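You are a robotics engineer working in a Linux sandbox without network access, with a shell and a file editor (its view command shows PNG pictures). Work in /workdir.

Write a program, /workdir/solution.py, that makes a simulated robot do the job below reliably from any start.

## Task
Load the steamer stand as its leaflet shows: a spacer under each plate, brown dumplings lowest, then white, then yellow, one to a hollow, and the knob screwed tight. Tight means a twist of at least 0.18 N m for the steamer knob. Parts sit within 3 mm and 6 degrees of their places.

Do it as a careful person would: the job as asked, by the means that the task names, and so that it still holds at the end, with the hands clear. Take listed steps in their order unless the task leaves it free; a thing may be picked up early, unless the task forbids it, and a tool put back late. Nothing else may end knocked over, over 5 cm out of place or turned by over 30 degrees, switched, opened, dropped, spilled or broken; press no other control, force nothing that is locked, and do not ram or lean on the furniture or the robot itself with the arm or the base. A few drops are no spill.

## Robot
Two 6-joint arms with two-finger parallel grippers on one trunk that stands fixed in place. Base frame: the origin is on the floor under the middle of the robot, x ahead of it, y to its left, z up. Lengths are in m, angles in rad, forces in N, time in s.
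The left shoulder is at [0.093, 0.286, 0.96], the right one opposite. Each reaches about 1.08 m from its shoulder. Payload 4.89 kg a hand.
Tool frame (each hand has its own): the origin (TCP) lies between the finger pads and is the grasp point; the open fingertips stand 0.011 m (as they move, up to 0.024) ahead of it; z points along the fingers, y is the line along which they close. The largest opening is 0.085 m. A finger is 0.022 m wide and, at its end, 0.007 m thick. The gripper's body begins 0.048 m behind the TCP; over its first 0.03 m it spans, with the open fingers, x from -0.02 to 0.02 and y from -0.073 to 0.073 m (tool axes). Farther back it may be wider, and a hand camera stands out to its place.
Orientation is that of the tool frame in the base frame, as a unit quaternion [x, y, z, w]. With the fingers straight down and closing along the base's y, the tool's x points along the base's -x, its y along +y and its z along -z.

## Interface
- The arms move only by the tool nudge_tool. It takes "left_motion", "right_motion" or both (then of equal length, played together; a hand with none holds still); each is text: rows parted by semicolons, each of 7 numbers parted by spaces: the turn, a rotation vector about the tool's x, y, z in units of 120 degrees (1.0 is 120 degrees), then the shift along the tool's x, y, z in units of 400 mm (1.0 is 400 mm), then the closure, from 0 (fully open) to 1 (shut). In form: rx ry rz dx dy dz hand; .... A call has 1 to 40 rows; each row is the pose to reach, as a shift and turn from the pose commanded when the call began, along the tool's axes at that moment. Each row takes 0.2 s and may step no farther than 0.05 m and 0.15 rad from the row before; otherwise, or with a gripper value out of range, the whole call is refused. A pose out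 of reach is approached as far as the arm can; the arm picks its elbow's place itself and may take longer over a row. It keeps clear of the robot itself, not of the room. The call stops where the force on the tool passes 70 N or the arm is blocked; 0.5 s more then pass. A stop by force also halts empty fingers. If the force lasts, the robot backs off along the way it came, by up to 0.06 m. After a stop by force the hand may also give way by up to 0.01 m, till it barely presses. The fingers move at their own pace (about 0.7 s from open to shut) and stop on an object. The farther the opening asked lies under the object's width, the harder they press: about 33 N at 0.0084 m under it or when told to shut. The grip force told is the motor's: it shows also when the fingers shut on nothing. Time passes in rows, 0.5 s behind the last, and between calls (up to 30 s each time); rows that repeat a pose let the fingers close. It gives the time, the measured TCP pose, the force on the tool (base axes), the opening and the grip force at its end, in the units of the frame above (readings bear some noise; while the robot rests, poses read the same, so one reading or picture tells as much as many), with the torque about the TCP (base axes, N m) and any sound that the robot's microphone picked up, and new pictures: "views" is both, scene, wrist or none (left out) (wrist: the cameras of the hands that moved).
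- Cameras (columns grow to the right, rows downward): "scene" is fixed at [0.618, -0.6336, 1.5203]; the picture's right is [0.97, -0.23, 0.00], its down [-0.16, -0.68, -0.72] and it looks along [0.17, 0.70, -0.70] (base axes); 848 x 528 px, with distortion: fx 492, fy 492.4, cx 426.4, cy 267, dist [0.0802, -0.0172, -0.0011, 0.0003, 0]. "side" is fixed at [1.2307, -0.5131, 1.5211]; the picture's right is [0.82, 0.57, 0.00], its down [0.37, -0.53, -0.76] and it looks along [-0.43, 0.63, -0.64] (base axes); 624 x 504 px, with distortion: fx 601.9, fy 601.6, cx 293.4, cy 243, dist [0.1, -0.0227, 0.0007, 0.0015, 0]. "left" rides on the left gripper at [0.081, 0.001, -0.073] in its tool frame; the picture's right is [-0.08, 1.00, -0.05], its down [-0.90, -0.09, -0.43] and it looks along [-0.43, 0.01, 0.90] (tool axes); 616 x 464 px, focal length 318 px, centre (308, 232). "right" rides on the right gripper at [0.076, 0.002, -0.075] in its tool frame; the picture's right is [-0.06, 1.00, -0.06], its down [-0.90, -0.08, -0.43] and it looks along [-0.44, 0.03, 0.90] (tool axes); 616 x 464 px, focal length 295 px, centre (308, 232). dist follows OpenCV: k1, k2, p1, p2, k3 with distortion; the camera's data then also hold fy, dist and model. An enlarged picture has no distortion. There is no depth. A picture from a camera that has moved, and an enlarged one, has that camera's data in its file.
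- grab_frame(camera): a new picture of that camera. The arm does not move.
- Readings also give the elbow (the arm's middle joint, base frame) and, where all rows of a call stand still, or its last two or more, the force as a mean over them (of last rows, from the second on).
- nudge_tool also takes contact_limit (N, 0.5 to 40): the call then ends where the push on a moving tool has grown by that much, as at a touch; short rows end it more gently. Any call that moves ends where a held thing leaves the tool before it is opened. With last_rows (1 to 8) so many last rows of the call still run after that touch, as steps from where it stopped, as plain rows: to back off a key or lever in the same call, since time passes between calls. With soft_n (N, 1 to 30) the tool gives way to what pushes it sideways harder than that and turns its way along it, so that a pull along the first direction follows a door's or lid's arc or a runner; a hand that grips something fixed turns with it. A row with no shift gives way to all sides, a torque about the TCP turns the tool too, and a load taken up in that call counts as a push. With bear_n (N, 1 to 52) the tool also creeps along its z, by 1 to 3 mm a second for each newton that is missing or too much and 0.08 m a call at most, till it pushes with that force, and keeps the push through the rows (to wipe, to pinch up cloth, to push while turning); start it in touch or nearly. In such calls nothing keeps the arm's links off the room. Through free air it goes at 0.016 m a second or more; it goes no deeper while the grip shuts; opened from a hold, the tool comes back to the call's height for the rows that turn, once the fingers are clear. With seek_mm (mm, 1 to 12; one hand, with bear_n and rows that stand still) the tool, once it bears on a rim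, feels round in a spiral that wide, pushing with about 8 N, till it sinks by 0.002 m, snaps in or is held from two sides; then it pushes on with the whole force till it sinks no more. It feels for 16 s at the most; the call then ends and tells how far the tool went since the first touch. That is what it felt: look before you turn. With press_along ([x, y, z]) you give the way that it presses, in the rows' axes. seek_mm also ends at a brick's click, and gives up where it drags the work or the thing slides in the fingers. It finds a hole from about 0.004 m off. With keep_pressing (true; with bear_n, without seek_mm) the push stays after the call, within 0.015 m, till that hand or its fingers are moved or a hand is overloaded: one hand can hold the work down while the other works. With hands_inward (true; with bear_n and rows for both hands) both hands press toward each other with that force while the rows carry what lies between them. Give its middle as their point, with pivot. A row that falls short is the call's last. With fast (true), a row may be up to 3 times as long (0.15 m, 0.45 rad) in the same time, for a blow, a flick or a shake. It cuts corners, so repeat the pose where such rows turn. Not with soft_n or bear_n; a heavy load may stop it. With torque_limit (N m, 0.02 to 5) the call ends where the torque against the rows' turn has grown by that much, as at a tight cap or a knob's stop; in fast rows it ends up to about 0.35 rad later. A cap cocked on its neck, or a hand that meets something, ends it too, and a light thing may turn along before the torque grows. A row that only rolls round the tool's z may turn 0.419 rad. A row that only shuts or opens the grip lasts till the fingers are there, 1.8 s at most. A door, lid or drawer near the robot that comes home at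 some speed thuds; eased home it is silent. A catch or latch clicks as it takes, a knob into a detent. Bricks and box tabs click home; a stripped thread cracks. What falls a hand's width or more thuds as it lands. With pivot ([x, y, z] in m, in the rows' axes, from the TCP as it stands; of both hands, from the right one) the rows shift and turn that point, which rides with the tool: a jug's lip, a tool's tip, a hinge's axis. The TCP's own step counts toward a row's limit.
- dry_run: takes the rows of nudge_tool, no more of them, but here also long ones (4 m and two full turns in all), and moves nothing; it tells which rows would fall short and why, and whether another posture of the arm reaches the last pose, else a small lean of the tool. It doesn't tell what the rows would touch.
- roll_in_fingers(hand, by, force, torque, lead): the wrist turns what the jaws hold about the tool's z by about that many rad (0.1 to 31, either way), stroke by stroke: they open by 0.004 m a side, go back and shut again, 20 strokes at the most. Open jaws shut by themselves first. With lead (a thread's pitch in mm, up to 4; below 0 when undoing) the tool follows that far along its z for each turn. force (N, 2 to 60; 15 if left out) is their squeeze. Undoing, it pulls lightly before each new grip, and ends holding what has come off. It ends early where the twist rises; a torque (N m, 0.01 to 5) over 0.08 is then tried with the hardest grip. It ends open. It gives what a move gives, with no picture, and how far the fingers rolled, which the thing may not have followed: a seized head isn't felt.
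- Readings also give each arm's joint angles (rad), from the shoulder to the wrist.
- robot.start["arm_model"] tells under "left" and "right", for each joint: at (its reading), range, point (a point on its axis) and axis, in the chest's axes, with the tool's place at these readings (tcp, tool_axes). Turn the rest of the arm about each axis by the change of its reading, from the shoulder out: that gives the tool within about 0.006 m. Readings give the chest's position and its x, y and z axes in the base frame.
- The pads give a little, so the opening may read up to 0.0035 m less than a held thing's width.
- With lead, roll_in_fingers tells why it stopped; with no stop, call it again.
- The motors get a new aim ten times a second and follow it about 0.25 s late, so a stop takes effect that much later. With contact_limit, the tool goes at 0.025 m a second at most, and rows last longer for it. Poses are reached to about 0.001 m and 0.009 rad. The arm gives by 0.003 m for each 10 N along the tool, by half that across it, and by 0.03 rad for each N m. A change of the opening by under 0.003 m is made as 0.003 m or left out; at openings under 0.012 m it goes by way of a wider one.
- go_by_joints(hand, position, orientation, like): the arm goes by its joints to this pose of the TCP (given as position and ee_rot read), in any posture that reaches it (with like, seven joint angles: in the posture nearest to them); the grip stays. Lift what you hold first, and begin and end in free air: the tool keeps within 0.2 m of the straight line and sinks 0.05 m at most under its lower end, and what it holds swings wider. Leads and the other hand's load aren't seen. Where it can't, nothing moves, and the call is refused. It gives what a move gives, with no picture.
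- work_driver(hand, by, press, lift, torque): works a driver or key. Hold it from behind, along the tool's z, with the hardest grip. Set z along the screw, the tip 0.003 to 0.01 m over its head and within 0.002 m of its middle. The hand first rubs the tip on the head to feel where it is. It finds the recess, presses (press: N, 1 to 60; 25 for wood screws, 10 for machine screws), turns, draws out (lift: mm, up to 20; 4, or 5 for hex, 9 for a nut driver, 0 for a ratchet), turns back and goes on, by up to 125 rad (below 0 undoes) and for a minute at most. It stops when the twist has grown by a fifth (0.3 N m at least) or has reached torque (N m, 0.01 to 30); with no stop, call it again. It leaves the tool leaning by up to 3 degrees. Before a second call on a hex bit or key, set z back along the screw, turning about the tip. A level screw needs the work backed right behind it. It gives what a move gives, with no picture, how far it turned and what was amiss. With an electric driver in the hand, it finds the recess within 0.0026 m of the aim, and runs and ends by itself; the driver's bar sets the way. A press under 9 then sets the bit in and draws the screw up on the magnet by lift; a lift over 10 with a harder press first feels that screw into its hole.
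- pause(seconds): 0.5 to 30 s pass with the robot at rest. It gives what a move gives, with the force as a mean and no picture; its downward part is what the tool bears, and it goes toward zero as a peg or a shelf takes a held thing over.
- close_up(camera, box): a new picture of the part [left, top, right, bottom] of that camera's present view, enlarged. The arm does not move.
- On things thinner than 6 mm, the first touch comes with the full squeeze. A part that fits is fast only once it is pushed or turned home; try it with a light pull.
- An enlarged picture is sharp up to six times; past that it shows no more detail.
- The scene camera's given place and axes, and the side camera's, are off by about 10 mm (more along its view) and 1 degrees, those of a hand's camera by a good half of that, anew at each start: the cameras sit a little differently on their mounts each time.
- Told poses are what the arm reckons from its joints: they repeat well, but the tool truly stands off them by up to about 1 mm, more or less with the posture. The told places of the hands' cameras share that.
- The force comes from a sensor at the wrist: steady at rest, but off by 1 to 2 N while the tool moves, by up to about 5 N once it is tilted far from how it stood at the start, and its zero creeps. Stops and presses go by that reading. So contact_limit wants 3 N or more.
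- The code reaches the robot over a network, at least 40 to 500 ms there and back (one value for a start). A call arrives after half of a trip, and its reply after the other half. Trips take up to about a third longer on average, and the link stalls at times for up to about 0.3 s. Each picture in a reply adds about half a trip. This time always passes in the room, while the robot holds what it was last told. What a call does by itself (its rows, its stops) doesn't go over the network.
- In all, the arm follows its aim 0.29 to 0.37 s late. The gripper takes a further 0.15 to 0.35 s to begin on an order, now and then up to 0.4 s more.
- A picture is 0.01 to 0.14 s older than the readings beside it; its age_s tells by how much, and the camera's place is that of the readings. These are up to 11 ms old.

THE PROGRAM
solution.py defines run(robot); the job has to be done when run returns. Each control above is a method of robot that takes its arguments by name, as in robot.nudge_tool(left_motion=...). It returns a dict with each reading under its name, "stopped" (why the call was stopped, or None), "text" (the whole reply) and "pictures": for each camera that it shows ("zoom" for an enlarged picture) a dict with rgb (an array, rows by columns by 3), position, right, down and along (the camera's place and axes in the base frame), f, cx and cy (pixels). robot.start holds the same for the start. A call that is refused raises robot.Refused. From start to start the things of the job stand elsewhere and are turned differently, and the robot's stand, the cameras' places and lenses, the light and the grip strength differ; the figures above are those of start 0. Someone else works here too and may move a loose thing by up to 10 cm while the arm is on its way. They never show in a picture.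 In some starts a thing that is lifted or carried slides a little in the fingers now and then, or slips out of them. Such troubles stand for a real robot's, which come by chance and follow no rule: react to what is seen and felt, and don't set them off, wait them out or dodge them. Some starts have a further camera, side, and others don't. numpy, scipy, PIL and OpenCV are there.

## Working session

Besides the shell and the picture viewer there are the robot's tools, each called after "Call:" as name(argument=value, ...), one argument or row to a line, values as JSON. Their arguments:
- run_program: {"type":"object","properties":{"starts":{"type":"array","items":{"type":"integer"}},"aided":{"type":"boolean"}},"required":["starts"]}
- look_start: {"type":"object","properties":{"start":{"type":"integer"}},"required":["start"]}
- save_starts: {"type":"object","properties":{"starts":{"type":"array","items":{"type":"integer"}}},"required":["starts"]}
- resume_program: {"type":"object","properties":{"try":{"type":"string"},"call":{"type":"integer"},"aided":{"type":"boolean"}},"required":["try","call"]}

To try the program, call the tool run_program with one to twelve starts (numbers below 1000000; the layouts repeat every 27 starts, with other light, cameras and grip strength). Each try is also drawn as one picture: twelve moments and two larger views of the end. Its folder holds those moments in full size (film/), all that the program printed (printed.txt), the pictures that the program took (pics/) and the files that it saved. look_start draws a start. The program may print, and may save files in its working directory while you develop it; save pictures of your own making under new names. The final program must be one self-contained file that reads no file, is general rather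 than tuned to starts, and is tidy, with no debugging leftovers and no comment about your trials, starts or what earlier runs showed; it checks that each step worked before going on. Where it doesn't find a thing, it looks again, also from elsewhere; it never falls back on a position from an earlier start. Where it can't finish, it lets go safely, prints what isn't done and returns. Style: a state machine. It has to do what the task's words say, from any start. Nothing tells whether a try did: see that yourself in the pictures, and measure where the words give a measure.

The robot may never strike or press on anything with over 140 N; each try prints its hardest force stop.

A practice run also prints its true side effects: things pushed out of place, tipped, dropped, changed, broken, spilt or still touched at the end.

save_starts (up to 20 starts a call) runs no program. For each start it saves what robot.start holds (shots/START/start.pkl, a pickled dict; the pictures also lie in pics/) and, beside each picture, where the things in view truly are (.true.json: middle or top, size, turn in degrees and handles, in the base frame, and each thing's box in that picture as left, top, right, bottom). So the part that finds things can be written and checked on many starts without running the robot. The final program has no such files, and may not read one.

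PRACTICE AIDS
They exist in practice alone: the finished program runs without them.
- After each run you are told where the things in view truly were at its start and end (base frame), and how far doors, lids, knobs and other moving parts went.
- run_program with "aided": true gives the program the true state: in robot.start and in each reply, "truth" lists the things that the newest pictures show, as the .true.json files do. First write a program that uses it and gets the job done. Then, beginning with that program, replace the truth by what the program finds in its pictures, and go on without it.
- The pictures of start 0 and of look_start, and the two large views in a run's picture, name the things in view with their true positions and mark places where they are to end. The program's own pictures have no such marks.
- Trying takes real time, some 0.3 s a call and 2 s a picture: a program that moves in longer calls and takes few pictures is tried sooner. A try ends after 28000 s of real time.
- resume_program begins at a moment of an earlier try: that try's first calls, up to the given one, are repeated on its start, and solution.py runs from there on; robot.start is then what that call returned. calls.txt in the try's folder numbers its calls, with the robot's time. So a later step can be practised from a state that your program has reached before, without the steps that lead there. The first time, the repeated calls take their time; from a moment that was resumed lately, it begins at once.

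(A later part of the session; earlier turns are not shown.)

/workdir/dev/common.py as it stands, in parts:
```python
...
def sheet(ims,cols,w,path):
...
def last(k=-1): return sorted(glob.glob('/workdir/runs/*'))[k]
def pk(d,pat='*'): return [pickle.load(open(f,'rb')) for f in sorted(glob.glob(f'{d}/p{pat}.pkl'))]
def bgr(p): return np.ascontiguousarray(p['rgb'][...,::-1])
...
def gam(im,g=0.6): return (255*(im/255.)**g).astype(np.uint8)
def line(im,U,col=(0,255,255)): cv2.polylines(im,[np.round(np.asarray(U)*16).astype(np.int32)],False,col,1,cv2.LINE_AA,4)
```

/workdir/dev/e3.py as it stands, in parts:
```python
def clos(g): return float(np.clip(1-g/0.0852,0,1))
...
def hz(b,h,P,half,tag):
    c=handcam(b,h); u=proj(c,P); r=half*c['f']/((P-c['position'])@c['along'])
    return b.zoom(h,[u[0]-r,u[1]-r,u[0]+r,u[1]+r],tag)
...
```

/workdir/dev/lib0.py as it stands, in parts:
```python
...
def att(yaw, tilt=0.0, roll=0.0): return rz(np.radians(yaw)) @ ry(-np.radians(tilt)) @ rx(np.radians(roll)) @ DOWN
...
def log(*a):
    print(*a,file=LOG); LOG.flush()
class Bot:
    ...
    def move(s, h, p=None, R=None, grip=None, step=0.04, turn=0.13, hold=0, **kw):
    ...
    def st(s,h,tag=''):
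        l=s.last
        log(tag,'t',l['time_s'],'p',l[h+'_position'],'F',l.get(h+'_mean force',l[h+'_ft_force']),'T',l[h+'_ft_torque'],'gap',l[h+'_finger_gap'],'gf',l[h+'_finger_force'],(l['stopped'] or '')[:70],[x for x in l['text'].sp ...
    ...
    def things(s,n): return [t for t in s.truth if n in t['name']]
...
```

Call:
run_program(
  starts=[6,17,41],
  aided=true,
)

```text
start 6: the program ran to its end; ended at 108 s after 62 calls; force stops 0; side effects: none; picture: runs/006_start6/film.png
truly, at the start (base frame, m): steamer stand middle [0.812, 0.062, 0.837], turned -8.0 degrees; spacer tube middle [0.641, -0.221, 0.751], turned -73.0 degrees; steamer plate middle [0.712, 0.226, 0.754], turned -47.0 degrees; jaggery dumpling middle [0.805, -0.141, 0.754], turned -172.0 degrees; jaggery dumpling middle [0.8, -0.198, 0.754], turned 21.0 degrees; jaggery dumpling middle [0.851, -0.24, 0.754], turned -11.0 degrees; jaggery dumpling middle [0.86, -0.135, 0.754], turned -59.0 degrees; spacer tube middle [0.619, -0.118, 0.751], turned -133.0 degrees; steamer plate middle [0.663, 0.421, 0.754], turned -50.0 degrees; rice dumpling middle [0.801, -0.247, 0.759], turned 155.0 degrees; rice dumpling middle [0.927, -0.191, 0.759], turned -49.0 degrees; rice dumpling middle [0.879, -0.185, 0.759], turned 15.0 degrees; rice dumpling middle [0.874, -0.317, 0.759], turned 153.0 degrees; spacer tube middle [0.682, -0.03, 0.751], turned 44.0 degrees; steamer plate middle [0.871, 0.32, 0.754], turned -45.0 degrees; saffron dumpling middle [0.929, -0.132, 0.761], turned -75.0 degrees
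truly, at the end (base frame, m): steamer stand middle [0.812, 0.062, 0.837], turned -8.0 degrees; spacer tube middle [0.641, -0.221, 0.751], turned -73.0 degrees; steamer plate middle [0.712, 0.226, 0.754], turned -47.0 degrees; jaggery dumpling middle [0.805, -0.141, 0.754], turned -172.0 degrees; jaggery dumpling middle [0.8, -0.198, 0.754], turned 21.0 degrees; jaggery dumpling middle [0.851, -0.24, 0.754], turned -11.0 degrees; jaggery dumpling middle [0.86, -0.135, 0.754], turned -59.0 degrees; spacer tube middle [0.619, -0.118, 0.751], turned -133.0 degrees; steamer plate middle [0.663, 0.421, 0.754], turned -50.0 degrees; rice dumpling middle [0.801, -0.247, 0.759], turned 155.0 degrees; rice dumpling middle [0.927, -0.191, 0.759], turned -49.0 degrees; rice dumpling middle [0.879, -0.185, 0.759], turned 15.0 degrees; rice dumpling middle [0.874, -0.317, 0.759], turned 153.0 degrees; spacer tube middle [0.682, -0.03, 0.751], turned 44.0 degrees; steamer plate middle [0.871, 0.32, 0.754], turned -45.0 degrees; saffron dumpling middle [0.929, -0.132, 0.761], turned -75.0 degrees

start 17: the program ran to its end; ended at 92 s after 62 calls; force stops 0; side effects: none; picture: runs/006_start17/film.png
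truly, at the start (base frame, m): steamer stand middle [0.853, 0.047, 0.852], turned -168.0 degrees; spacer tube middle [0.674, -0.265, 0.763], turned -105.0 degrees; steamer plate middle [0.719, 0.25, 0.766], turned -54.0 degrees; jaggery dumpling middle [0.805, -0.122, 0.765], turned -112.0 degrees; jaggery dumpling middle [0.774, -0.313, 0.766], turned -29.0 degrees; jaggery dumpling middle [0.841, -0.254, 0.765], turned 51.0 degrees; jaggery dumpling middle [0.908, -0.276, 0.765], turned 177.0 degrees; spacer tube middle [0.98, -0.061, 0.763], turned -9.0 degrees; steamer plate middle [0.715, 0.444, 0.766], turned -44.0 degrees; rice dumpling middle [0.853, -0.109, 0.77], turned 57.0 degrees; rice dumpling middle [0.881, -0.317, 0.77], turned 149.0 degrees; rice dumpling middle [0.775, -0.246, 0.77], turned 0.0 degrees; rice dumpling middle [0.9, -0.17, 0.77], turned 91.0 degrees; spacer tube middle [0.672, -0.176, 0.763], turned -17.0 degrees; steamer plate middle [0.908, 0.339, 0.766], turned -27.0 degrees; saffron dumpling middle [0.781, -0.188, 0.773], turned -70.0 degrees
truly, at the end (base frame, m): steamer stand middle [0.853, 0.047, 0.852], turned -168.0 degrees; spacer tube middle [0.674, -0.265, 0.763], turned -105.0 degrees; steamer plate middle [0.719, 0.25, 0.766], turned -54.0 degrees; jaggery dumpling middle [0.805, -0.122, 0.765], turned -112.0 degrees; jaggery dumpling middle [0.774, -0.313, 0.766], turned -29.0 degrees; jaggery dumpling middle [0.841, -0.254, 0.765], turned 51.0 degrees; jaggery dumpling middle [0.908, -0.276, 0.765], turned 177.0 degrees; spacer tube middle [0.98, -0.061, 0.763], turned -9.0 degrees; steamer plate middle [0.715, 0.444, 0.766], turned -44.0 degrees; rice dumpling middle [0.853, -0.109, 0.77], turned 57.0 degrees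; rice dumpling middle [0.881, -0.317, 0.77], turned 149.0 degrees; rice dumpling middle [0.775, -0.246, 0.77], turned 0.0 degrees; rice dumpling middle [0.9, -0.17, 0.77], turned 91.0 degrees; spacer tube middle [0.672, -0.176, 0.763], turned -17.0 degrees; steamer plate middle [0.908, 0.339, 0.766], turned -27.0 degrees; saffron dumpling middle [0.781, -0.188, 0.773], turned -70.0 degrees

start 41: the program ran to its end; ended at 88 s after 62 calls; force stops 0; side effects: none; picture: runs/006_start41/film.png
truly, at the start (base frame, m): steamer stand middle [0.835, -0.074, 0.823], turned -110.0 degrees; spacer tube middle [0.717, -0.245, 0.745], turned -4.0 degrees; steamer plate middle [0.782, 0.121, 0.748], turned -47.0 degrees; jaggery dumpling middle [0.822, -0.424, 0.748], turned 150.0 degrees; jaggery dumpling middle [0.777, -0.29, 0.748], turned 74.0 degrees; jaggery dumpling middle [0.864, -0.459, 0.748], turned 87.0 degrees; jaggery dumpling middle [0.832, -0.499, 0.748], turned -94.0 degrees; spacer tube middle [0.929, -0.142, 0.745], turned -123.0 degrees; steamer plate middle [0.8, 0.289, 0.748], turned -35.0 degrees; rice dumpling middle [0.805, -0.379, 0.753], turned 137.0 degrees; rice dumpling middle [0.912, -0.376, 0.753], turned -23.0 degrees; rice dumpling middle [0.926, -0.462, 0.753], turned -70.0 degrees; rice dumpling middle [0.887, -0.269, 0.753], turned 79.0 degrees; spacer tube middle [0.675, -0.213, 0.745], turned -42.0 degrees; steamer plate middle [1.018, 0.165, 0.748], turned -88.0 degrees; saffron dumpling middle [0.828, -0.27, 0.755], turned -61.0 degrees
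truly, at the end (base frame, m): steamer stand middle [0.835, -0.074, 0.823], turned -110.0 degrees; spacer tube middle [0.717, -0.245, 0.745], turned -4.0 degrees; steamer plate middle [0.782, 0.121, 0.748], turned -47.0 degrees; jaggery dumpling middle [0.822, -0.424, 0.748], turned 150.0 degrees; jaggery dumpling middle [0.777, -0.29, 0.748], turned 74.0 degrees; jaggery dumpling middle [0.864, -0.459, 0.748], turned 87.0 degrees; jaggery dumpling middle [0.832, -0.499, 0.748], turned -94.0 degrees; spacer tube middle [0.929, -0.142, 0.745], turned -123.0 degrees; steamer plate middle [0.8, 0.289, 0.748], turned -35.0 degrees; rice dumpling middle [0.805, -0.379, 0.753], turned 137.0 degrees; rice dumpling middle [0.912, -0.376, 0.753], turned -23.0 degrees; rice dumpling middle [0.926, -0.462, 0.753], turned -70.0 degrees; rice dumpling middle [0.887, -0.269, 0.753], turned 79.0 degrees; spacer tube middle [0.675, -0.213, 0.745], turned -42.0 degrees; steamer plate middle [1.018, 0.165, 0.748], turned -88.0 degrees; saffron dumpling middle [0.828, -0.27, 0.755], turned -61.0 degrees
```

```bash
cd /workdir; cd dev; python3 -c "
from common import *
P=pk(last(-2),'*survey')+pk(last(-1),'*survey'); sheet([bgr(p) for p in P],3,616,'/workdir/pics/a.png')
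for p in pk(last(),'*')[:5]: print(p['f'],p['cx'],p['cy'],p['along'],p['rgb'].shape)"
```

```text
330.7 308.0 232.0 [ 0.4305  0.0516 -0.9012] (464, 616, 3)
661.4 616.0 0.0 [ 0.4304  0.052  -0.9012] (464, 616, 3)
661.4 0.0 0.0 [ 0.4305  0.0521 -0.9012] (464, 616, 3)
661.4 308.0 0.0 [ 0.4304  0.052  -0.9012] (464, 616, 3)
661.4 308.0 0.0 [ 0.4304  0.0521 -0.9012] (464, 616, 3)
```

View /workdir/pics/a.png

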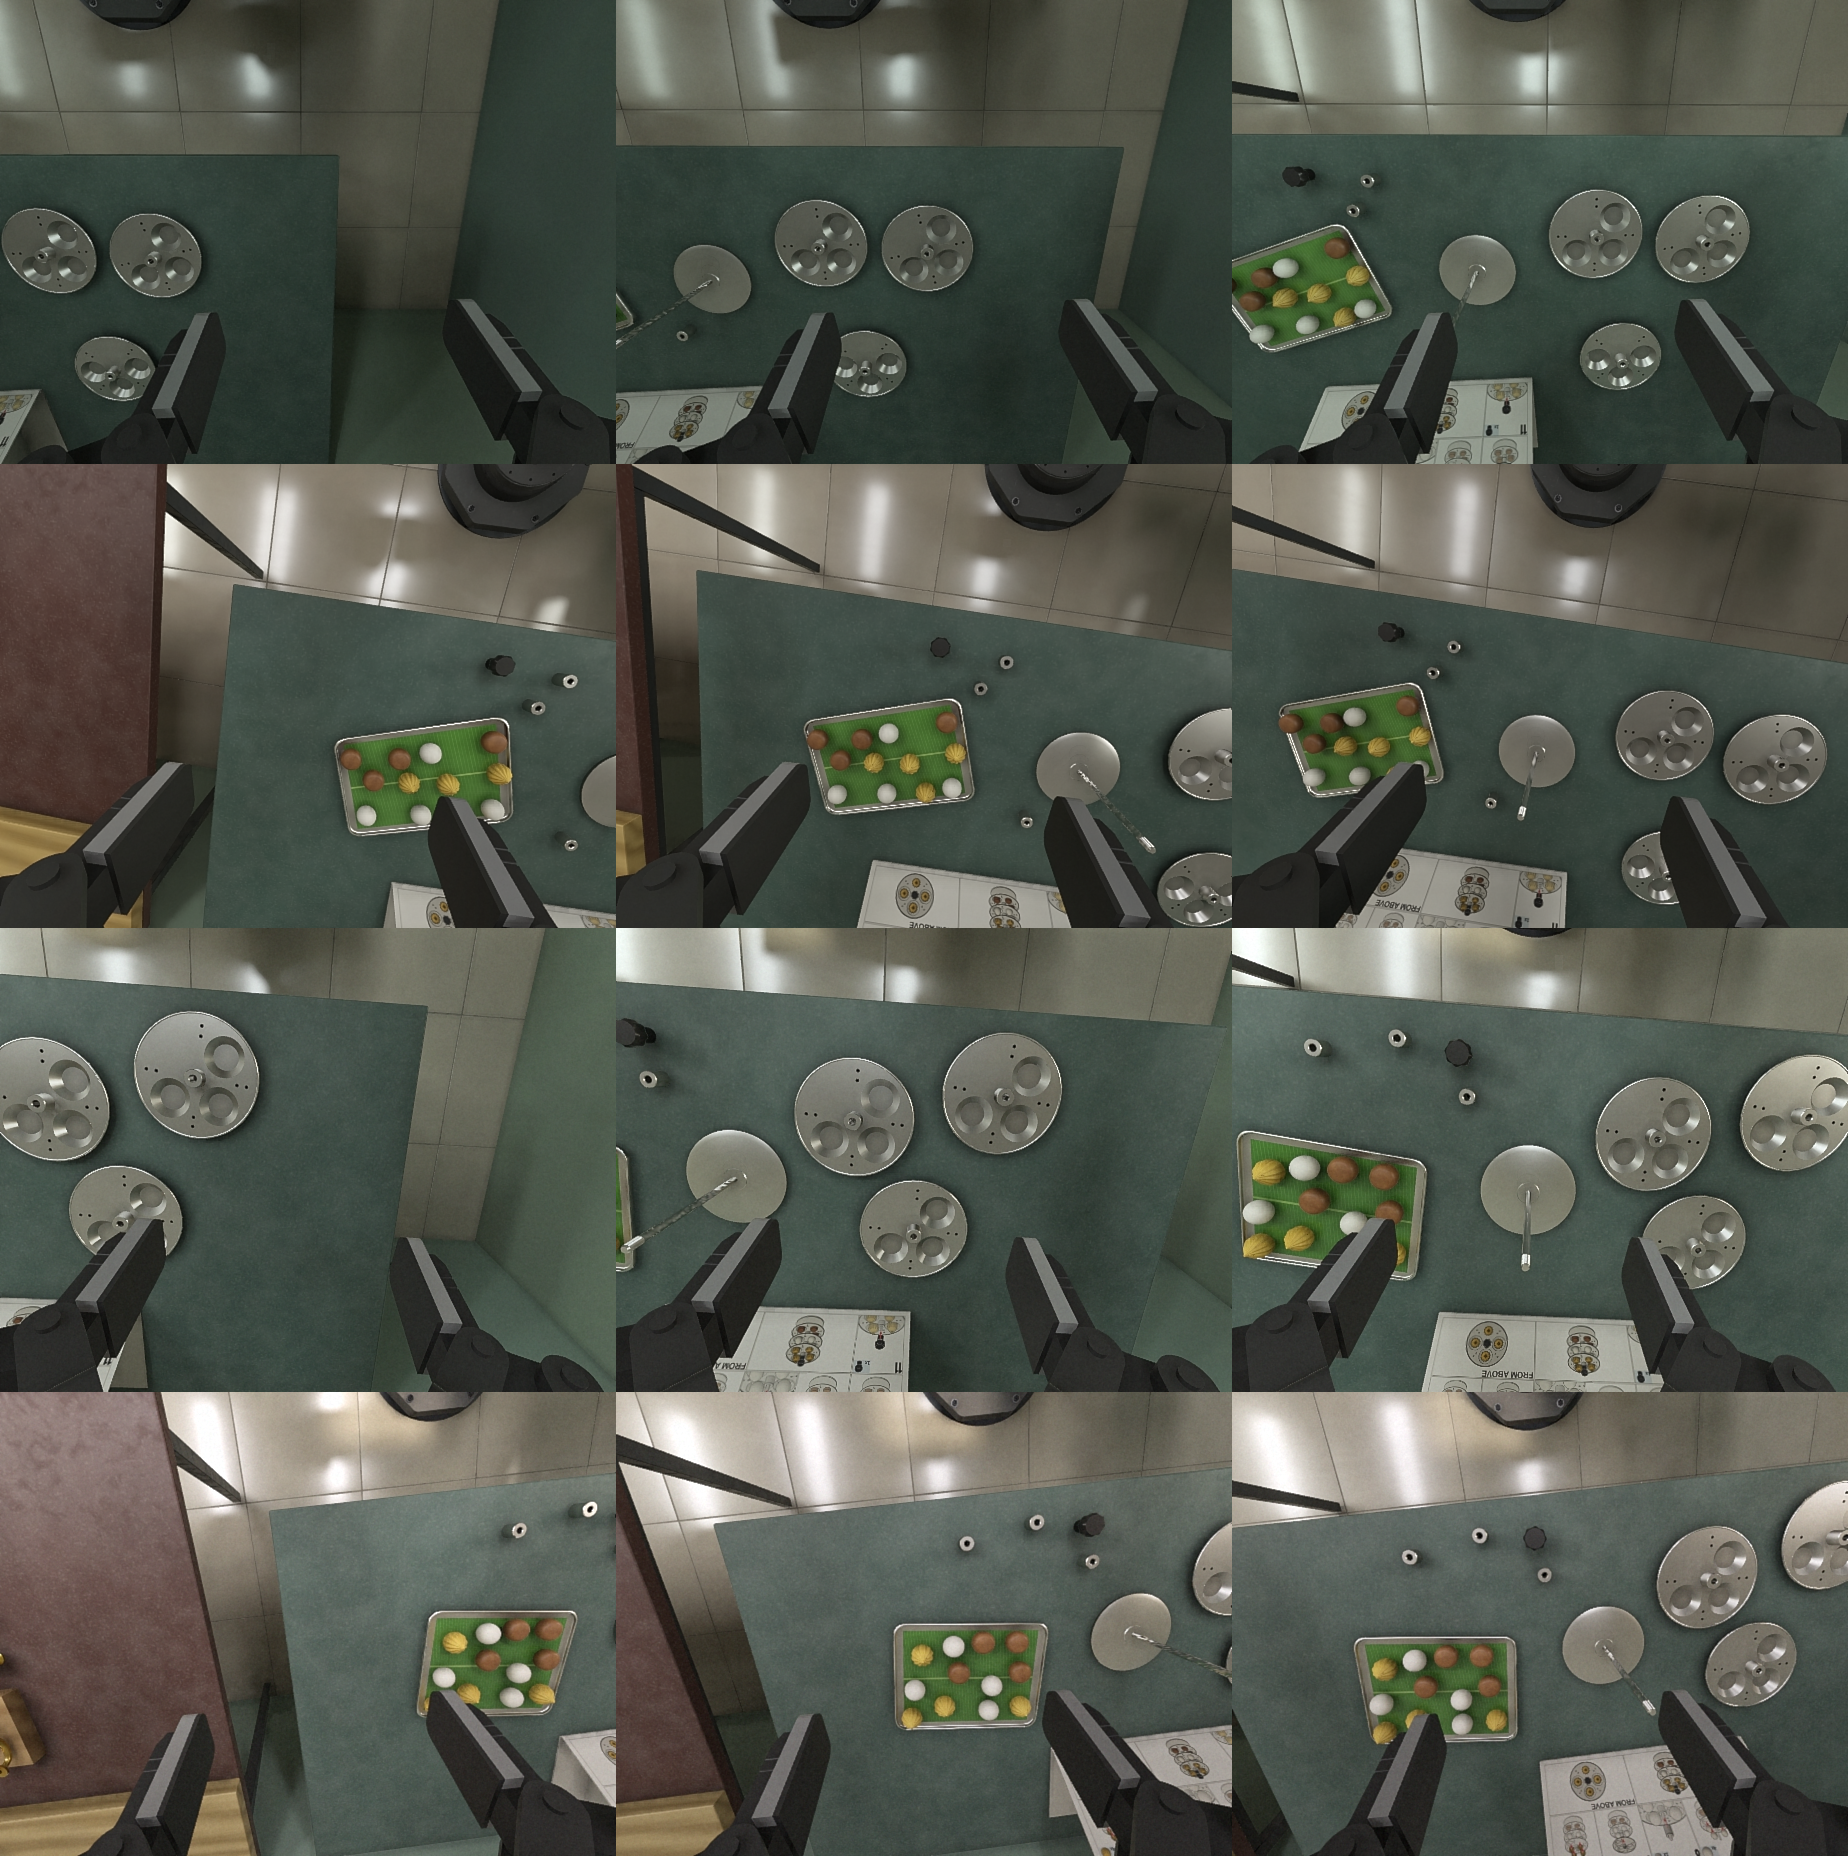

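```bash
cd /workdir/dev; python3 -c "
from common import *
P=pk(last(-3),'*z*')[:4]+pk(last(-1),'*z*')[4:8]; sheet([gam(bgr(p),0.7) for p in P],4,480,'/workdir/pics/a.png')"; grep -h gap ../runs/006_start6/log.txt | head -4
```

```text
 t 3.4 p [0.5345, 0.1668, 1.0496] F [0.2, -0.05, -0.05] T [0.04, -0.01, 0.0] gap 0.0396 gf 0.1  []
 t 5.5 p [0.5345, 0.1668, 1.0496] F [0.2, 0.0, -0.01] T [-0.03, 0.04, 0.0] gap 0.0148 gf 0.0  []
 t 12.0 p [0.6795, -0.3723, 1.0199] F [0.05, 0.0, 0.03] T [-0.01, 0.02, -0.01] gap 0.0404 gf 0.0  []
 t 14.2 p [0.6795, -0.3723, 1.0199] F [0.05, -0.02, 0.02] T [0.0, 0.03, 0.0] gap 0.0152 gf 0.1  []
```

View /workdir/pics/a.png

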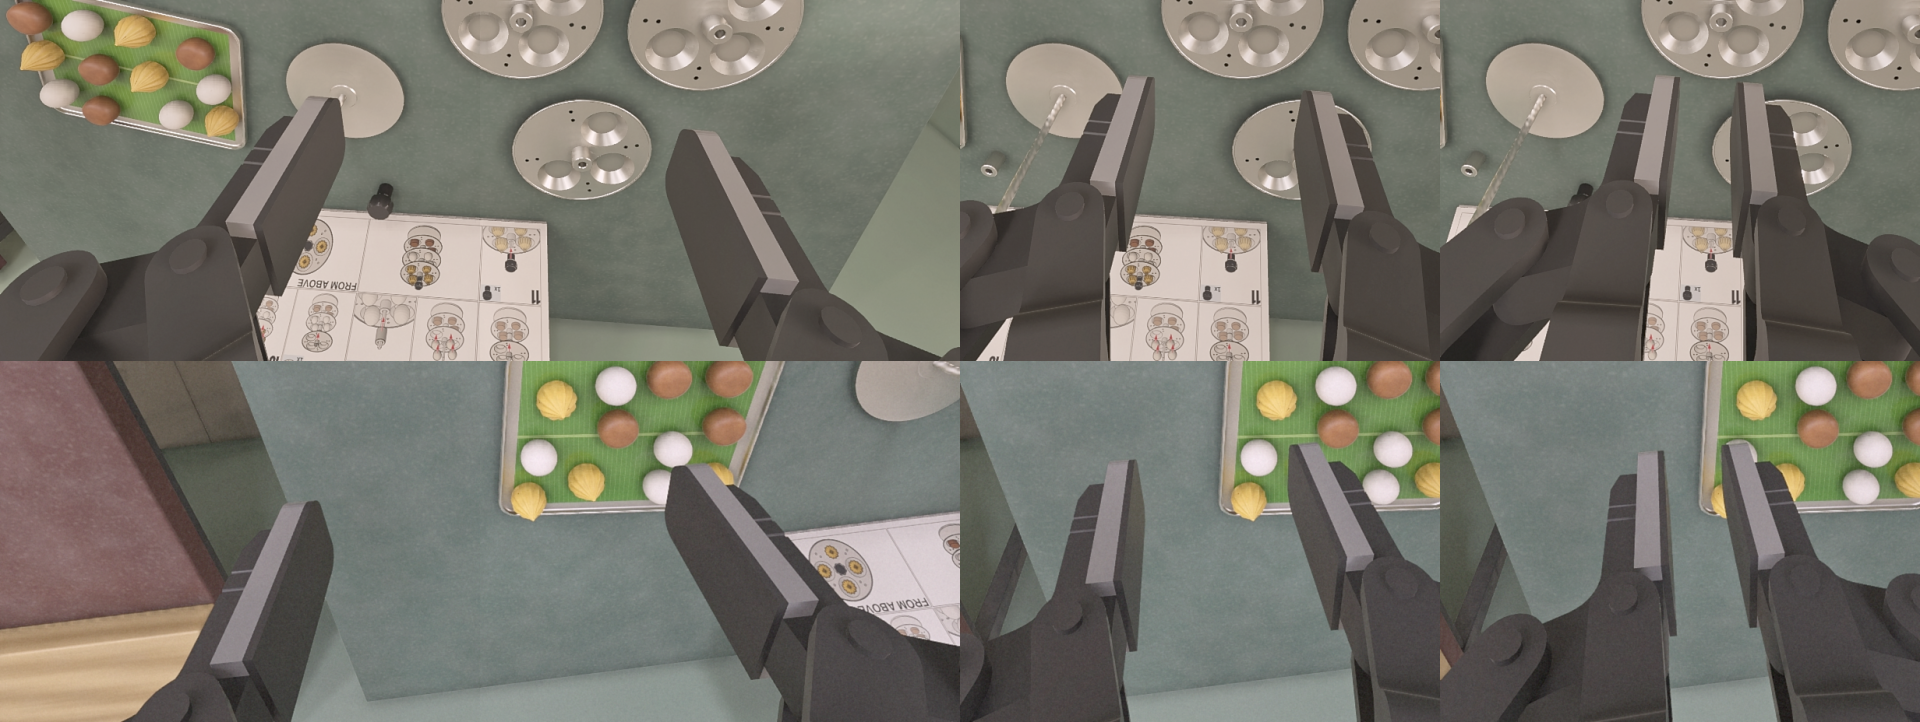

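```bash
cd /workdir/dev; cat > cal1.py <<'E'
from common import *
from scipy.optimize import least_squares
import time,sys
def camof(p,x):
    A=np.stack([p['right'],p['down'],p['along']],1)
    U,_,V=np.linalg.svd(A);A=U@V
    return p['position']+A@x[:3], A@Rot.from_rotvec(x[3:6]).as_matrix()
def K(p,s=1): return np.array([[p['f']*s,0,p['cx']-OFF],[0,p['f']*s,p['cy']-OFF],[0,0,1]])
OFF=0.5
def H(p,x,z,s=1):
    c,A=camof(p,x)
    return K(p,s)@A.T@np.array([[1,0,-c[0]],[0,1,-c[1]],[0,0,z-c[2]]])
RES=0.001;X0,Y0=0.5,-0.8;G=np.array([[RES,0,X0],[0,RES,Y0],[0,0,1]]);SZ=(800,1600)
def ap(H,P):
    Q=P@H[:,:2].T+H[:,2];return Q[:,:2]/Q[:,2:]
def prep(p):
    im=np.log(cv2.GaussianBlur(p['rgb'].astype(np.float32),(0,0),1.5)+6)
    g=im[...,1]-im[...,0]; bl=im[...,2]-im[...,0]
    m=((g>0.1)&(bl>0.0)).astype(np.uint8)
    return np.log(p['rgb'].astype(np.float32).mean(2)+6),cv2.erode(m,np.ones((7,7)),borderValue=0)
def match(P,x,z,S):
    W=[]
    for p in P:
        g,m=prep(p);h=H(p,x,z)@G
        w=cv2.warpPerspective(g,h,SZ,flags=cv2.INTER_CUBIC|cv2.WARP_INVERSE_MAP)
        m=cv2.warpPerspective(m,h,SZ,flags=cv2.INTER_NEAREST|cv2.WARP_INVERSE_MAP).astype(np.float32)
        bl=lambda s:cv2.GaussianBlur(w*m,(0,0),s)/(cv2.GaussianBlur(m,(0,0),s)+1e-6)
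        W.append((np.clip(bl(1.2)-bl(5),-.04,.04)*m,m))
    out=[];r=24
    for i in range(len(P)):
      for j in range(i):
        both=cv2.blur(W[i][1]*W[j][1],(2*r,2*r));A=[];B=[];n=0
        for v in range(r+S,SZ[1]-r-S,40):
          for u in range(r+S,SZ[0]-r-S,40):
            if both[v,u]<0.9: continue
            n+=1
            c=cv2.matchTemplate(W[j][0][v-r-S:v+r+S+1,u-r-S:u+r+S+1],W[i][0][v-r:v+r+1,u-r:u+r+1],cv2.TM_CCOEFF_NORMED)
            _,mx,_,(a,b)=cv2.minMaxLoc(c)
            if mx<0.4 or min(a,b)==0 or max(a,b)==2*S: continue
            da=.5*(c[b,a-1]-c[b,a+1])/(c[b,a-1]-2*mx+c[b,a+1]);db=.5*(c[b-1,a]-c[b+1,a])/(c[b-1,a]-2*mx+c[b+1,a])
            A.append((u,v));B.append((u+a+da-S,v+b+db-S))
        if len(A)>2: out.append((i,j,ap(H(P[i],x,z)@G,np.array(A)),ap(H(P[j],x,z)@G,np.array(B)),n))
    return out,W
def solve(P,M,x,free_f=False):
    def res(q):
        Hi=[np.linalg.inv(H(p,q,q[6],1+q[7] if free_f else 1)) for p in P]
        return np.concatenate([(ap(Hi[i],a)-ap(Hi[j],b)).ravel() for i,j,a,b,n in M])*1000
    r=least_squares(res,x,loss='soft_l1',f_scale=1,x_scale=0.001)
    r=least_squares(res,r.x,loss='cauchy',f_scale=0.4,x_scale=0.001)
    return r.x,np.median(np.abs(r.fun)),len(r.fun)//2
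if __name__=='__main__':
  OUT={}
  for d in sorted(glob.glob('/workdir/runs/006_*')):
    for h in('left','right'):
        P=pk(d,f'*_{h}survey')+pk(d,f'*_{h}ba');zt=P[0]['truth'][0]['foot_top_z'][0]
        x=np.r_[np.zeros(6),zt,0];t=time.time()
        for S in(24,5):
            M,W=match(P,x,x[6],S);x,e,n=solve(P,M,x)
        print(d[-7:],h,zt,(x*1000).round(1),'%.2f'%e,n,sum(m[4] for m in M),'%.1fs'%(time.time()-t)); OUT[d,h]=x
        for name,keep in(('no tilt',[0,1,2,3,4,5,6]),('few',[1,2,4,5,7]),('ba',[3,4,5,6,7,8,9])):
            y,e,n=solve(P,[m for m in M if m[0] in keep and m[1] in keep],x);print('     ',name,((y-x)*1000).round(1),'%.2f'%e,n)
        y,e,n=solve(P,M,x,True);print('      f',((y-x)*1000).round(1),'%.2f'%e)
  pickle.dump(OUT,open('cal006.pkl','wb'))
E
python3 cal1.py
```

```text
Traceback (most recent call last):
  File "/workdir/dev/cal1.py", line 58, in <module>
    M,W=match(P,x,x[6],S);x,e,n=solve(P,M,x)
                                ~~~~~^^^^^^^
  File "/workdir/dev/cal1.py", line 48, in solve
    r=least_squares(res,x,loss='soft_l1',f_scale=1,x_scale=0.001)
  File "/workdir/dev/cal1.py", line 47, in res
    return np.concatenate([(ap(Hi[i],a)-ap(Hi[j],b)).ravel() for i,j,a,b,n in M])*1000
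           ~~~~~~~~~~~~~~^^^^^^^^^^^^^^^^^^^^^^^^^^^^^^^^^^^^^^^^^^^^^^^^^^^^^^^^
ValueError: need at least one array to concatenate
```

```bash
cd /workdir/dev; python3 -c "
from cal1 import *
ims=[]
for d in sorted(glob.glob('/workdir/runs/006_*')):
    P=pk(d,f'*_leftsurvey')[1:];zt=P[0]['truth'][0]['foot_top_z'][0]
    M,W=match(P,np.zeros(6),zt,24); print([(len(m[2]),m[4]) for m in M])
    ims+=[np.clip(128+w[0][600:1400,:600]*4000,0,255).astype(np.uint8) for w in W]
sheet(ims,6,320,'/workdir/pics/a.png')"
```

```text
[]
[(91, 93)]
[(39, 40)]
```

View /workdir/pics/a.png

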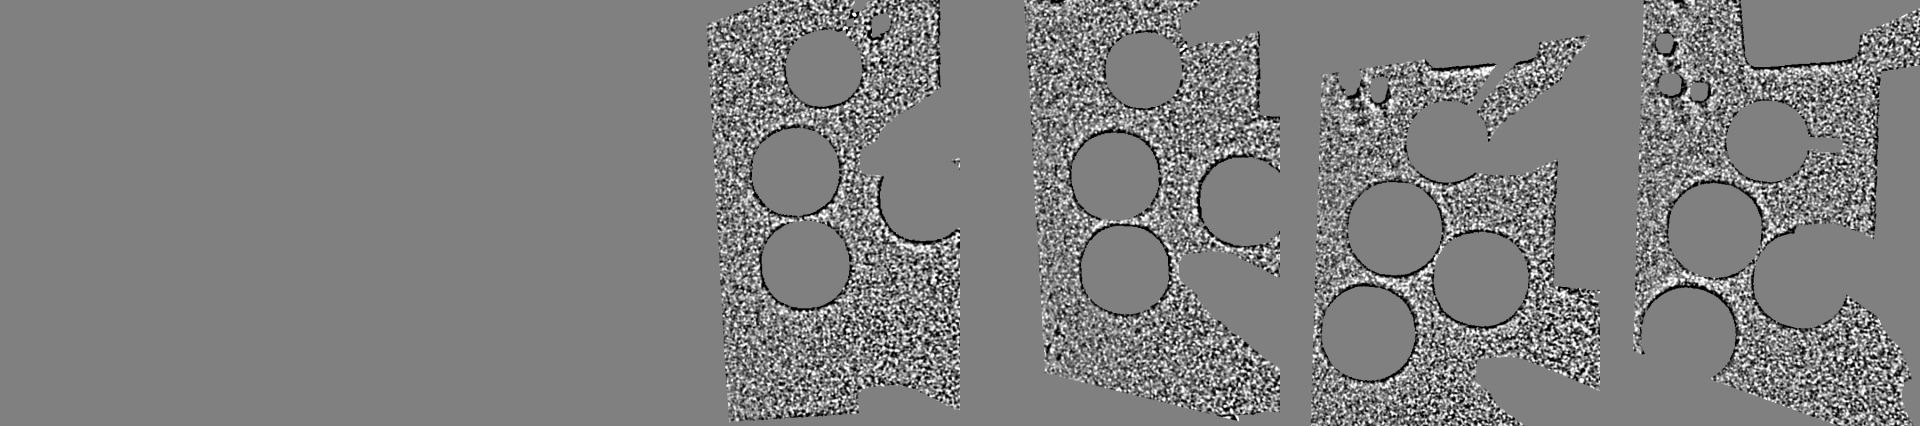

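```bash
cd /workdir/dev; python3 - <<'E'
s=open('cal1.py').read()
s=s.replace("m=((g>0.1)&(bl>0.0)).astype(np.uint8)","""uv=np.stack(np.meshgrid(np.arange(616),np.arange(464)),-1).reshape(-1,2);xy=ap(np.linalg.inv(H(p,np.zeros(6),0.74)),uv)
    ok=((xy[:,0]>0.6)&(xy[:,0]<1.05)&(abs(xy[:,1])<0.6)).reshape(464,616)
    hh,a,b=np.histogram2d(g[ok],bl[ok],100,[[-1,1],[-1,1]]);hh=cv2.GaussianBlur(hh,(0,0),1.5);i,j=np.unravel_index(hh.argmax(),hh.shape)
    m=(np.hypot(g-a[i]-.01,bl-b[j]-.01)<0.1).astype(np.uint8)""")
open('cal1.py','w').write(s)
E
python3 cal1.py
```

```text
start17 left 0.75 [  1.   -5.5   0.    0.4   0.1  -5.9 748.9   0. ] 0.57 1797 1920 4.8s
      no tilt [-0.1  0.3 -0.2  0.4  0.3 -1.4 -0.   0. ] 0.39 871
      few [-1.7 -0.3  0.6  0.5  3.6  2.4 -0.3  0. ] 0.48 473
      ba [-1.7 -0.6 -0.1 -1.5  2.8  5.   0.5  0. ] 0.37 669
      f [-0.3  0.7  3.   1.6  0.9  0.1  0.1 -7.7] 0.49
start17 right 0.75 [ -4.7  -2.1  -3.4 -11.4   5.1  -8.9 749.8   0. ] 0.20 1953 2072 4.8s
      no tilt [ 0.  -0.  -0.3 -0.2 -0.1 -0.4  0.2  0. ] 0.18 954
      few [ 0.3  0.  -0.1  0.3 -0.4  0.6 -0.2  0. ] 0.23 544
      ba [-0.6  0.2  0.4  0.3  1.1  0.6  0.2  0. ] 0.18 931
      f [ 0.   0.1  0.2  0.2 -0.   0.  -0.  -0.6] 0.20
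start41 left 0.734 [ -3.8  -8.    3.4  -9.5  -5.6   4.7 733.8   0. ] 0.24 2039 2303 5.1s
      no tilt [-0.   0.2 -0.2  0.1  0.1 -0.4  0.3  0. ] 0.22 1112
      few [ 0.1  0.3  0.   0.3 -0.   0.7  0.3  0. ] 0.26 649
      ba [-0.5 -0.  -0.   0.1  0.7  1.3 -0.   0. ] 0.19 821
      f [-0.   0.   0.2  0.1  0.  -0.  -0.  -0.5] 0.24
start41 right 0.734 [  0.6   4.5  15.1   2.1  -2.5  -9.8 733.2   0. ] 0.12 2666 2861 5.9s
      no tilt [ 0.  -0.   0.  -0.1  0.1 -0.  -0.   0. ] 0.12 1195
      few [-0.   0.2 -0.5 -0.   0.   0.7  0.6  0. ] 0.09 528
      ba [-0.1 -1.9  4.2 -0.8  2.2 -5.9 -4.7  0. ] 0.11 1361
      f [ 0.1 -0.3 -0.2 -0.5 -0.2  0.  -0.4  1.4] 0.12
_start6 left 0.739 [ -2.2  -2.7  -6.8  -2.6  -0.5   0.6 737.5   0. ] 0.23 1404 1587 3.9s
      no tilt [-0.  -0.6  1.2 -0.1  0.2 -0.7 -1.3  0. ] 0.24 727
      few [ 0.1 -0.1  0.2  0.1 -0.2 -0.4 -0.1  0. ] 0.24 412
      ba [-0.1  0.  -0.  -0.1  0.   0.4  0.2  0. ] 0.21 534
      f [-0.  -0.1 -0.3 -0.1  0.  -0.   0.   0.6] 0.23
_start6 right 0.739 [ -0.2  -1.3  10.7  -5.8  -4.4  -6.9 738.9   0. ] 0.23 1751 3147 5.8s
      no tilt [-0.1 -0.   0.2  0.2  0.2 -0.3 -0.3  0. ] 0.20 910
      few [ 0.  -0.  -0.1 -0.  -0.   0.4  0.1  0. ] 0.23 374
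      ba [-0.1  0.   0.2  0.  -0.1  0.9  0.   0. ] 0.23 843
      f [ 0.   0.1  0.3  0.3 -0.1  0.   0.  -0.8] 0.23
```

```bash
cd /workdir/dev; cat > cal2.py <<'E'
from cal1 import *
def chain(h,p,R):
    sg=1 if h=='left' else -1
    b=np.array([0.06,sg*0.42,0.96]);z=R[:,2];W=p-0.242*z;d=W-b
    a=np.arctan2(d[1],d[0])+np.arcsin(sg*0.1339/np.hypot(*d[:2]))
    u=np.array([np.cos(a),np.sin(a),0]);n=np.array([-np.sin(a),np.cos(a),0]);Z=np.array([0,0,1.])
    e=np.cross(z,n);e/=np.linalg.norm(e);w=W-0.1*e
    r,hh=(w-b)@u,(w-b)[2];L=np.hypot(r,hh);el=np.arctan2(hh,r)+np.arccos(np.clip((L*L+.425**2-.392**2)/(2*L*.425),-1,1))
    E=b+.425*(np.cos(el)*u+np.sin(el)*Z)
    return [(b,Z),(b,n),(E,n),(w,n),(W,e)],[(E-b)/.425,(w-E-n*((w-E)@n))/.392,n,e]
def solve2(P,M,x,h,mode):
    C=[chain(h,*p['poses'][h]) for p in P]
    def res(q):
        Hi=[]
        for p,(ch,ln) in zip(P,C):
            c,A=camof(p,q);w=np.zeros(3);dc=np.zeros(3)
            if 'j' in mode:
                for (o,a),t in zip(ch[1:],q[7:11]): w+=a*t;dc+=np.cross(a,c-o)*t
            if 'l' in mode:
                for a,t in zip(ln,q[11:15]): dc+=a*t
            c=c+dc;A=Rot.from_rotvec(w).as_matrix()@A
            Hi.append(np.linalg.inv(K(p)@A.T@np.array([[1,0,-c[0]],[0,1,-c[1]],[0,0,q[6]-c[2]]])))
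        return np.r_[np.concatenate([(ap(Hi[i],a)-ap(Hi[j],b)).ravel() for i,j,a,b,n in M])*1000,q[7:]*100]
    r=least_squares(res,np.r_[x[:7],np.zeros(8)],loss='cauchy',f_scale=0.4,x_scale=0.001)
    return r.x,np.median(np.abs(r.fun))
if __name__=='__main__':
  O=pickle.load(open('cal006.pkl','rb'))
  for (d,h),x in O.items():
    P=pk(d,f'*_{h}survey')+pk(d,f'*_{h}ba');M,W=match(P,x,x[6],5)
    print(d[-7:],h,P[0]['truth'][0]['foot_top_z'][0])
    for mode in('','j','jl'):
        y,e=solve2(P,M,x,h,mode);print('  %3s'%mode,(y*1000).round(1),'%.3f'%e)
E
python3 cal2.py
```

```text
start17 left 0.75
      [  1.   -5.5   0.    0.4   0.1  -6.  748.9   0.    0.    0.    0.    0.    0.    0.    0. ] 0.571
    j [ -1.3  -7.1   0.9  -2.7   3.6   0.9 749.4   0.1  -2.3   4.7  -5.4   0.    0.    0.    0. ] 0.196
   jl [  -6.    45.6  -37.2   -2.     3.     1.6  822.7    0.8   -2.5    3.9   -4.4 -146.9 -136.1   45.4  -35.4] 0.147
start17 right 0.75
      [ -4.7  -2.1  -3.4 -11.4   5.1  -8.9 749.8   0.    0.    0.    0.    0.    0.    0.    0. ] 0.201
    j [ -5.2  -2.3  -2.8 -11.5   5.9  -7.4 747.8   0.7   2.1  -1.8  -1.4   0.    0.    0.    0. ] 0.147
   jl [   3.1   69.6  -65.2  -11.6    7.3   -9.2  859.6    0.7    0.9   -0.7   -1.5 -224.  -206.4  -70.5  -52.7] 0.087
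start41 left 0.734
      [ -3.8  -8.    3.4  -9.5  -5.6   4.7 733.8   0.    0.    0.    0.    0.    0.    0.    0. ] 0.236
    j [ -4.3  -8.1   3.7  -9.4  -4.9   5.9 733.2   0.4   0.3  -0.5  -1.2   0.    0.    0.    0. ] 0.186
   jl [   1.7   68.1  -52.7   -9.4   -5.1    6.6  846.8    0.6    0.2   -0.5   -0.5 -213.7 -197.3   66.8  -50.6] 0.159
start41 right 0.734
      [  0.6   4.5  15.1   2.1  -2.5  -9.8 733.2   0.    0.    0.    0.    0.    0.    0.    0. ] 0.121
    j [  0.5   4.9  13.9   2.   -2.6 -10.  735.6  -0.3  -2.6   2.4   0.    0.    0.    0.    0. ] 0.115
   jl [  -9.9   63.3  -43.8    1.8   -2.5   -9.9  832.4   -0.2    1.7   -1.9   -0.1 -194.1 -177.3  -60.6  -44.6] 0.065
_start6 left 0.739
      [ -2.2  -2.7  -6.8  -2.6  -0.6   0.6 737.5   0.    0.    0.    0.    0.    0.    0.    0. ] 0.232
    j [ -2.4  -2.4  -8.3  -3.   -0.3   1.1 739.1   1.4  -3.4   1.1  -0.5   0.    0.    0.    0. ] 0.194
   jl [  -4.5   40.3  -39.5   -2.6   -0.8    1.2  804.8    1.6   -2.3   -0.7   -0.1 -127.2 -117.5   39.7  -30.6] 0.184
_start6 right 0.739
      [ -0.2  -1.3  10.7  -5.8  -4.4  -7.  738.9   0.    0.    0.    0.    0.    0.    0.    0. ] 0.229
    j [ -0.4  -1.1  10.3  -5.8  -3.9  -6.4 739.2   1.2  -1.7   1.4  -0.8   0.    0.    0.    0. ] 0.211
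   jl [   9.8   65.8  -43.3   -6.    -3.8   -6.6  839.7    1.2   -3.     3.2   -1.2 -190.5 -176.2  -60.2  -45.1] 0.178
```

```bash
cd /workdir/dev; cat > cal3.py <<'E'
from cal2 import *
O=pickle.load(open('cal006.pkl','rb'));ims=[];O2={}
for (d,h),x in O.items():
    P=pk(d,f'*_{h}survey')+pk(d,f'*_{h}ba');M,W=match(P,x,x[6],5)
    y,e=solve2(P,M,x,h,'j');O2[d,h]=y
    Rs=Rot.from_matrix([p['poses'][h][1].T@camof(p,y)[1] for p in P]).mean().as_matrix()
    cs=np.mean([p['poses'][h][1].T@(camof(p,y)[0]-p['poses'][h][0]) for p in P],0)
    row=[]
    for tag,y0 in(('openL',-0.055),('openR',0.035),('small',-0.02),('small',0.0)):
        p=pk(d,f'*_{h}z{tag}')[0];r=0.00015
        Hh=K(p)@Rs.T@np.array([[0,0,0.011-cs[0]],[r,0,y0-cs[1]],[0,-r,0.028-cs[2]]])
        w=gam(cv2.warpPerspective(bgr(p),Hh,(133,420),flags=cv2.INTER_CUBIC|cv2.WARP_INVERSE_MAP))
        for yy in(-.0426,.0426,-.0075,.0075): 
            for a in range(0,420,40): line(w,[[(yy-y0)/r,a],[(yy-y0)/r,a+12]])
        for zz in(0.011,-0.0265) if 'open' in tag else (0.0235,-0.014): line(w,[[0,(0.028-zz)/r],[133,(0.028-zz)/r]],(0,0,255))
        row.append(w)
    ims.append(np.hstack(row))
pickle.dump(O2,open('cal006j.pkl','wb'))
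sheet(ims,3,532,'/workdir/pics/a.png')
E
python3 cal3.py
```

```text
(no output)
```

View /workdir/pics/a.png

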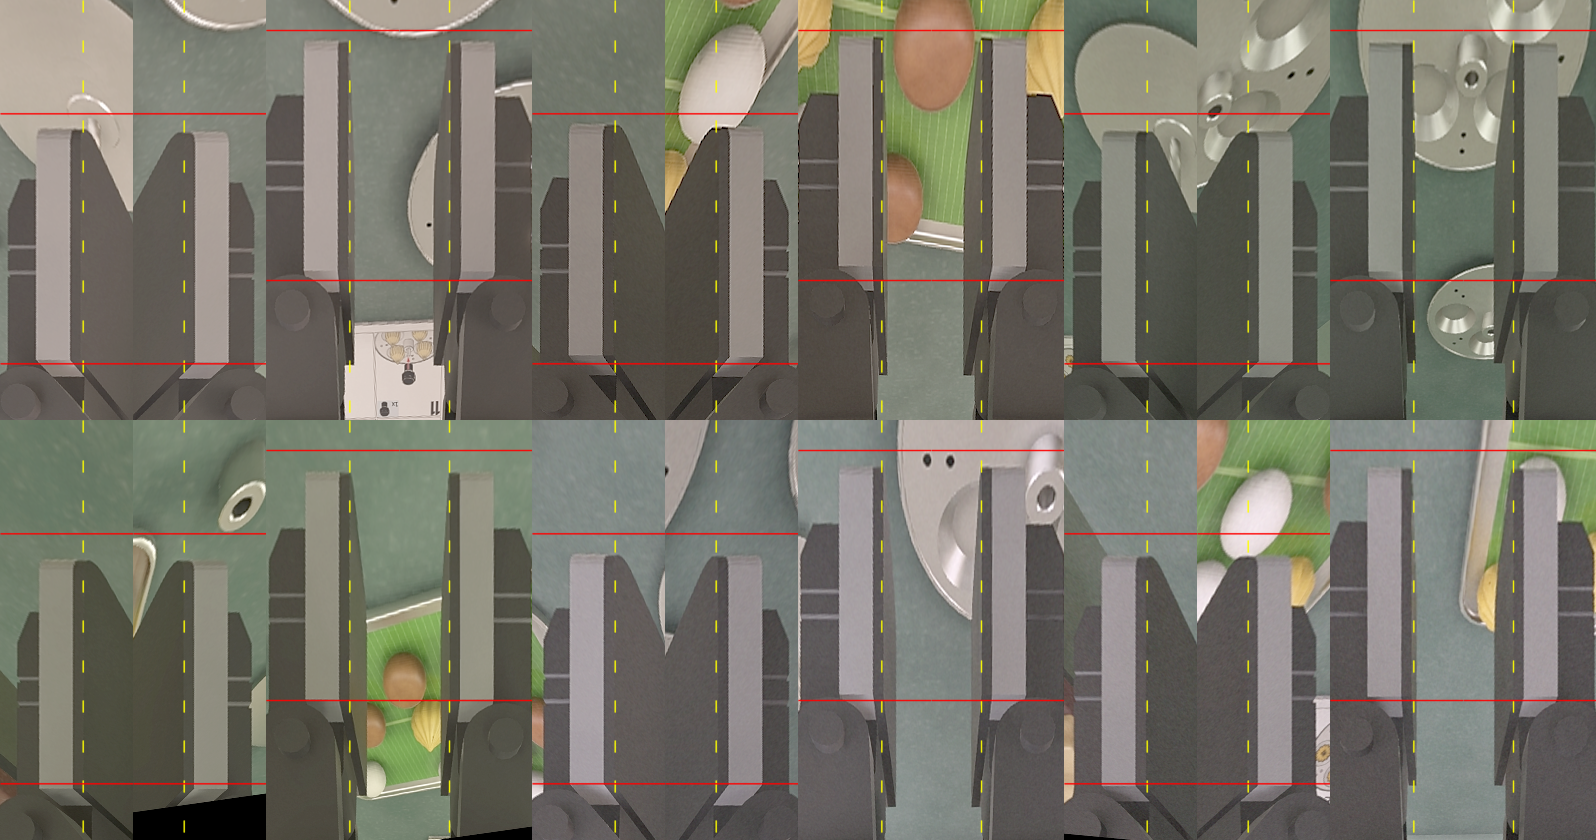

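```bash
cd /workdir/dev; python3 -c "
from cal2 import *
O=pickle.load(open('cal006j.pkl','rb'));d='/workdir/runs/006_start6'
p=pk(d,'*_rightsurvey')[2];print(ap(np.linalg.inv(H(p,O[d,'right'],0.775)),np.array([[1534-1232,1538-1392]])))
"
cat > e4.py <<'E'
def run(robot):
    b=Bot(robot); z0=0.739
    def side(h,P,yaw,half,tag,dist=0.08,up=0.03,tilt=50):
        P=np.array(P); R=att(yaw,tilt); u=np.array([np.cos(np.radians(yaw)),np.sin(np.radians(yaw)),0])
        p=P-u*dist; p[2]=max(P[2]+up,z0+0.07)
        b.move(h,p+[0,0,0.15],R,grip=0); b.move(h,p,R,hold=2); b.st(h,tag)
        hz(b,h,P,half,tag)
        return p,R
    b.move('left',[0.5,0.5,1.05])
    h='right'
    p,R=side(h,[0.641,-0.221,z0+0.012],0,0.018,'spacer'); b.move(h,p+[0,0,0.1])
    K=np.array([0.641,-0.038,z0+0.02])
    p,R=side(h,K,0,0.026,'knob')
    hz(b,h,np.array([0.812,0.062,z0+0.01]),0.06,'base'); b.move(h,p+[0,0,0.1])
    p,R=side(h,[0.812,0.062,0.925],0,0.02,'tip',up=0.0); b.move(h,p+[0,0,0.1])
    b.move(h,[0.6,-0.3,1.0],att(0))
    D=b.things('dumpling')
    for d,yaw,y in((D[1],90,-0.30),(D[7],0,-0.37),(D[8],0,-0.44)):
        c=np.array(d['centre']); w=d['size'][0]; R=att(yaw); zt=z0+0.004+0.008+0.0215
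        b.move(h,[c[0],c[1],zt+0.07],R,grip=clos(w+0.012)); b.move(h,[c[0],c[1],zt],R,step=0.02)
        b.move(h,grip=clos(w-0.004)); b.move(h,[c[0],c[1],zt+0.07]); b.move(h,[0.64,y,zt+0.07]); b.move(h,[0.64,y,zt-0.003],step=0.02)
        b.move(h,grip=0); b.move(h,[0.64,y,zt+0.1])
        p,R=side(h,[0.64,y,z0+0.017],0,0.026,d['name'][:4]); b.move(h,p+[0,0,0.1])
    b.move(h,[0.5,-0.4,1.0],att(0))
    h='left'; C=np.array([0.712,0.226,z0+0.016])
    p,R=side(h,C,0,0.07,'plate',dist=0.14); hz(b,h,C,0.025,'hub'); b.move(h,p+[0,0,0.2])
    b.move(h,C+[0.04,0,0.12],att(0,-25),hold=2); hz(b,h,C,0.088,'platetop')
    b.move(h,K+[0.04,0,0.06],att(0,-25),hold=2); hz(b,h,K,0.02,'knobtop')
    b.move(h,[0.641+0.04,-0.118,z0+0.08],att(0,-25),hold=2); hz(b,h,np.array([0.619,-0.118,z0+0.02]),0.018,'spacertop')
    b.move(h,[C[0],C[1],z0+0.12],att(0),grip=0.5); b.move(h,[C[0],C[1],z0+0.04]); b.move(h,grip=1,hold=3); b.st(h,'hub')
    b.move(h,[C[0],C[1],z0+0.3],hold=4); b.st(h,'plate up'); b.move(h,[0.6,0.15,1.1])
    b.move('right',[0.6,-0.05,1.02],att(90,70),hold=2); hz(b,'right',np.array([0.6,0.15,1.07]),0.07,'under')
    b.move('right',[0.5,-0.4,1.0],att(0))
    b.move(h,[C[0],C[1],z0+0.1]); b.move(h,[C[0],C[1],z0+0.041]); b.move(h,grip=0.3); b.move(h,[C[0],C[1],z0+0.12])
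    b.move(h,[K[0],K[1],z0+0.12]); b.move(h,[K[0],K[1],z0+0.042]); b.move(h,grip=1,hold=3); b.st(h,'knob'); b.move(h,[K[0],K[1],z0+0.2],hold=4); b.st(h)
    b.move(h,[0.6,0.1,1.1],att(90)); b.move('right',[0.6,0.0,0.98],att(90,75),hold=2); hz(b,'right',np.array([0.6,0.1,1.07]),0.03,'knobunder')
E
(cat lib0.py; sed -n '1,7p' e3.py; cat e4.py) > ../solution.py
```

```text
[[ 0.6287 -0.0411]]
```

```bash
cd /workdir/dev; sed -i 's/K=np.array(\[0.641,-0.038/K=np.array([0.6287,-0.0411/' e4.py; (cat lib0.py; sed -n '1,7p' e3.py; cat e4.py) > ../solution.py
```

```text
(no output)
```

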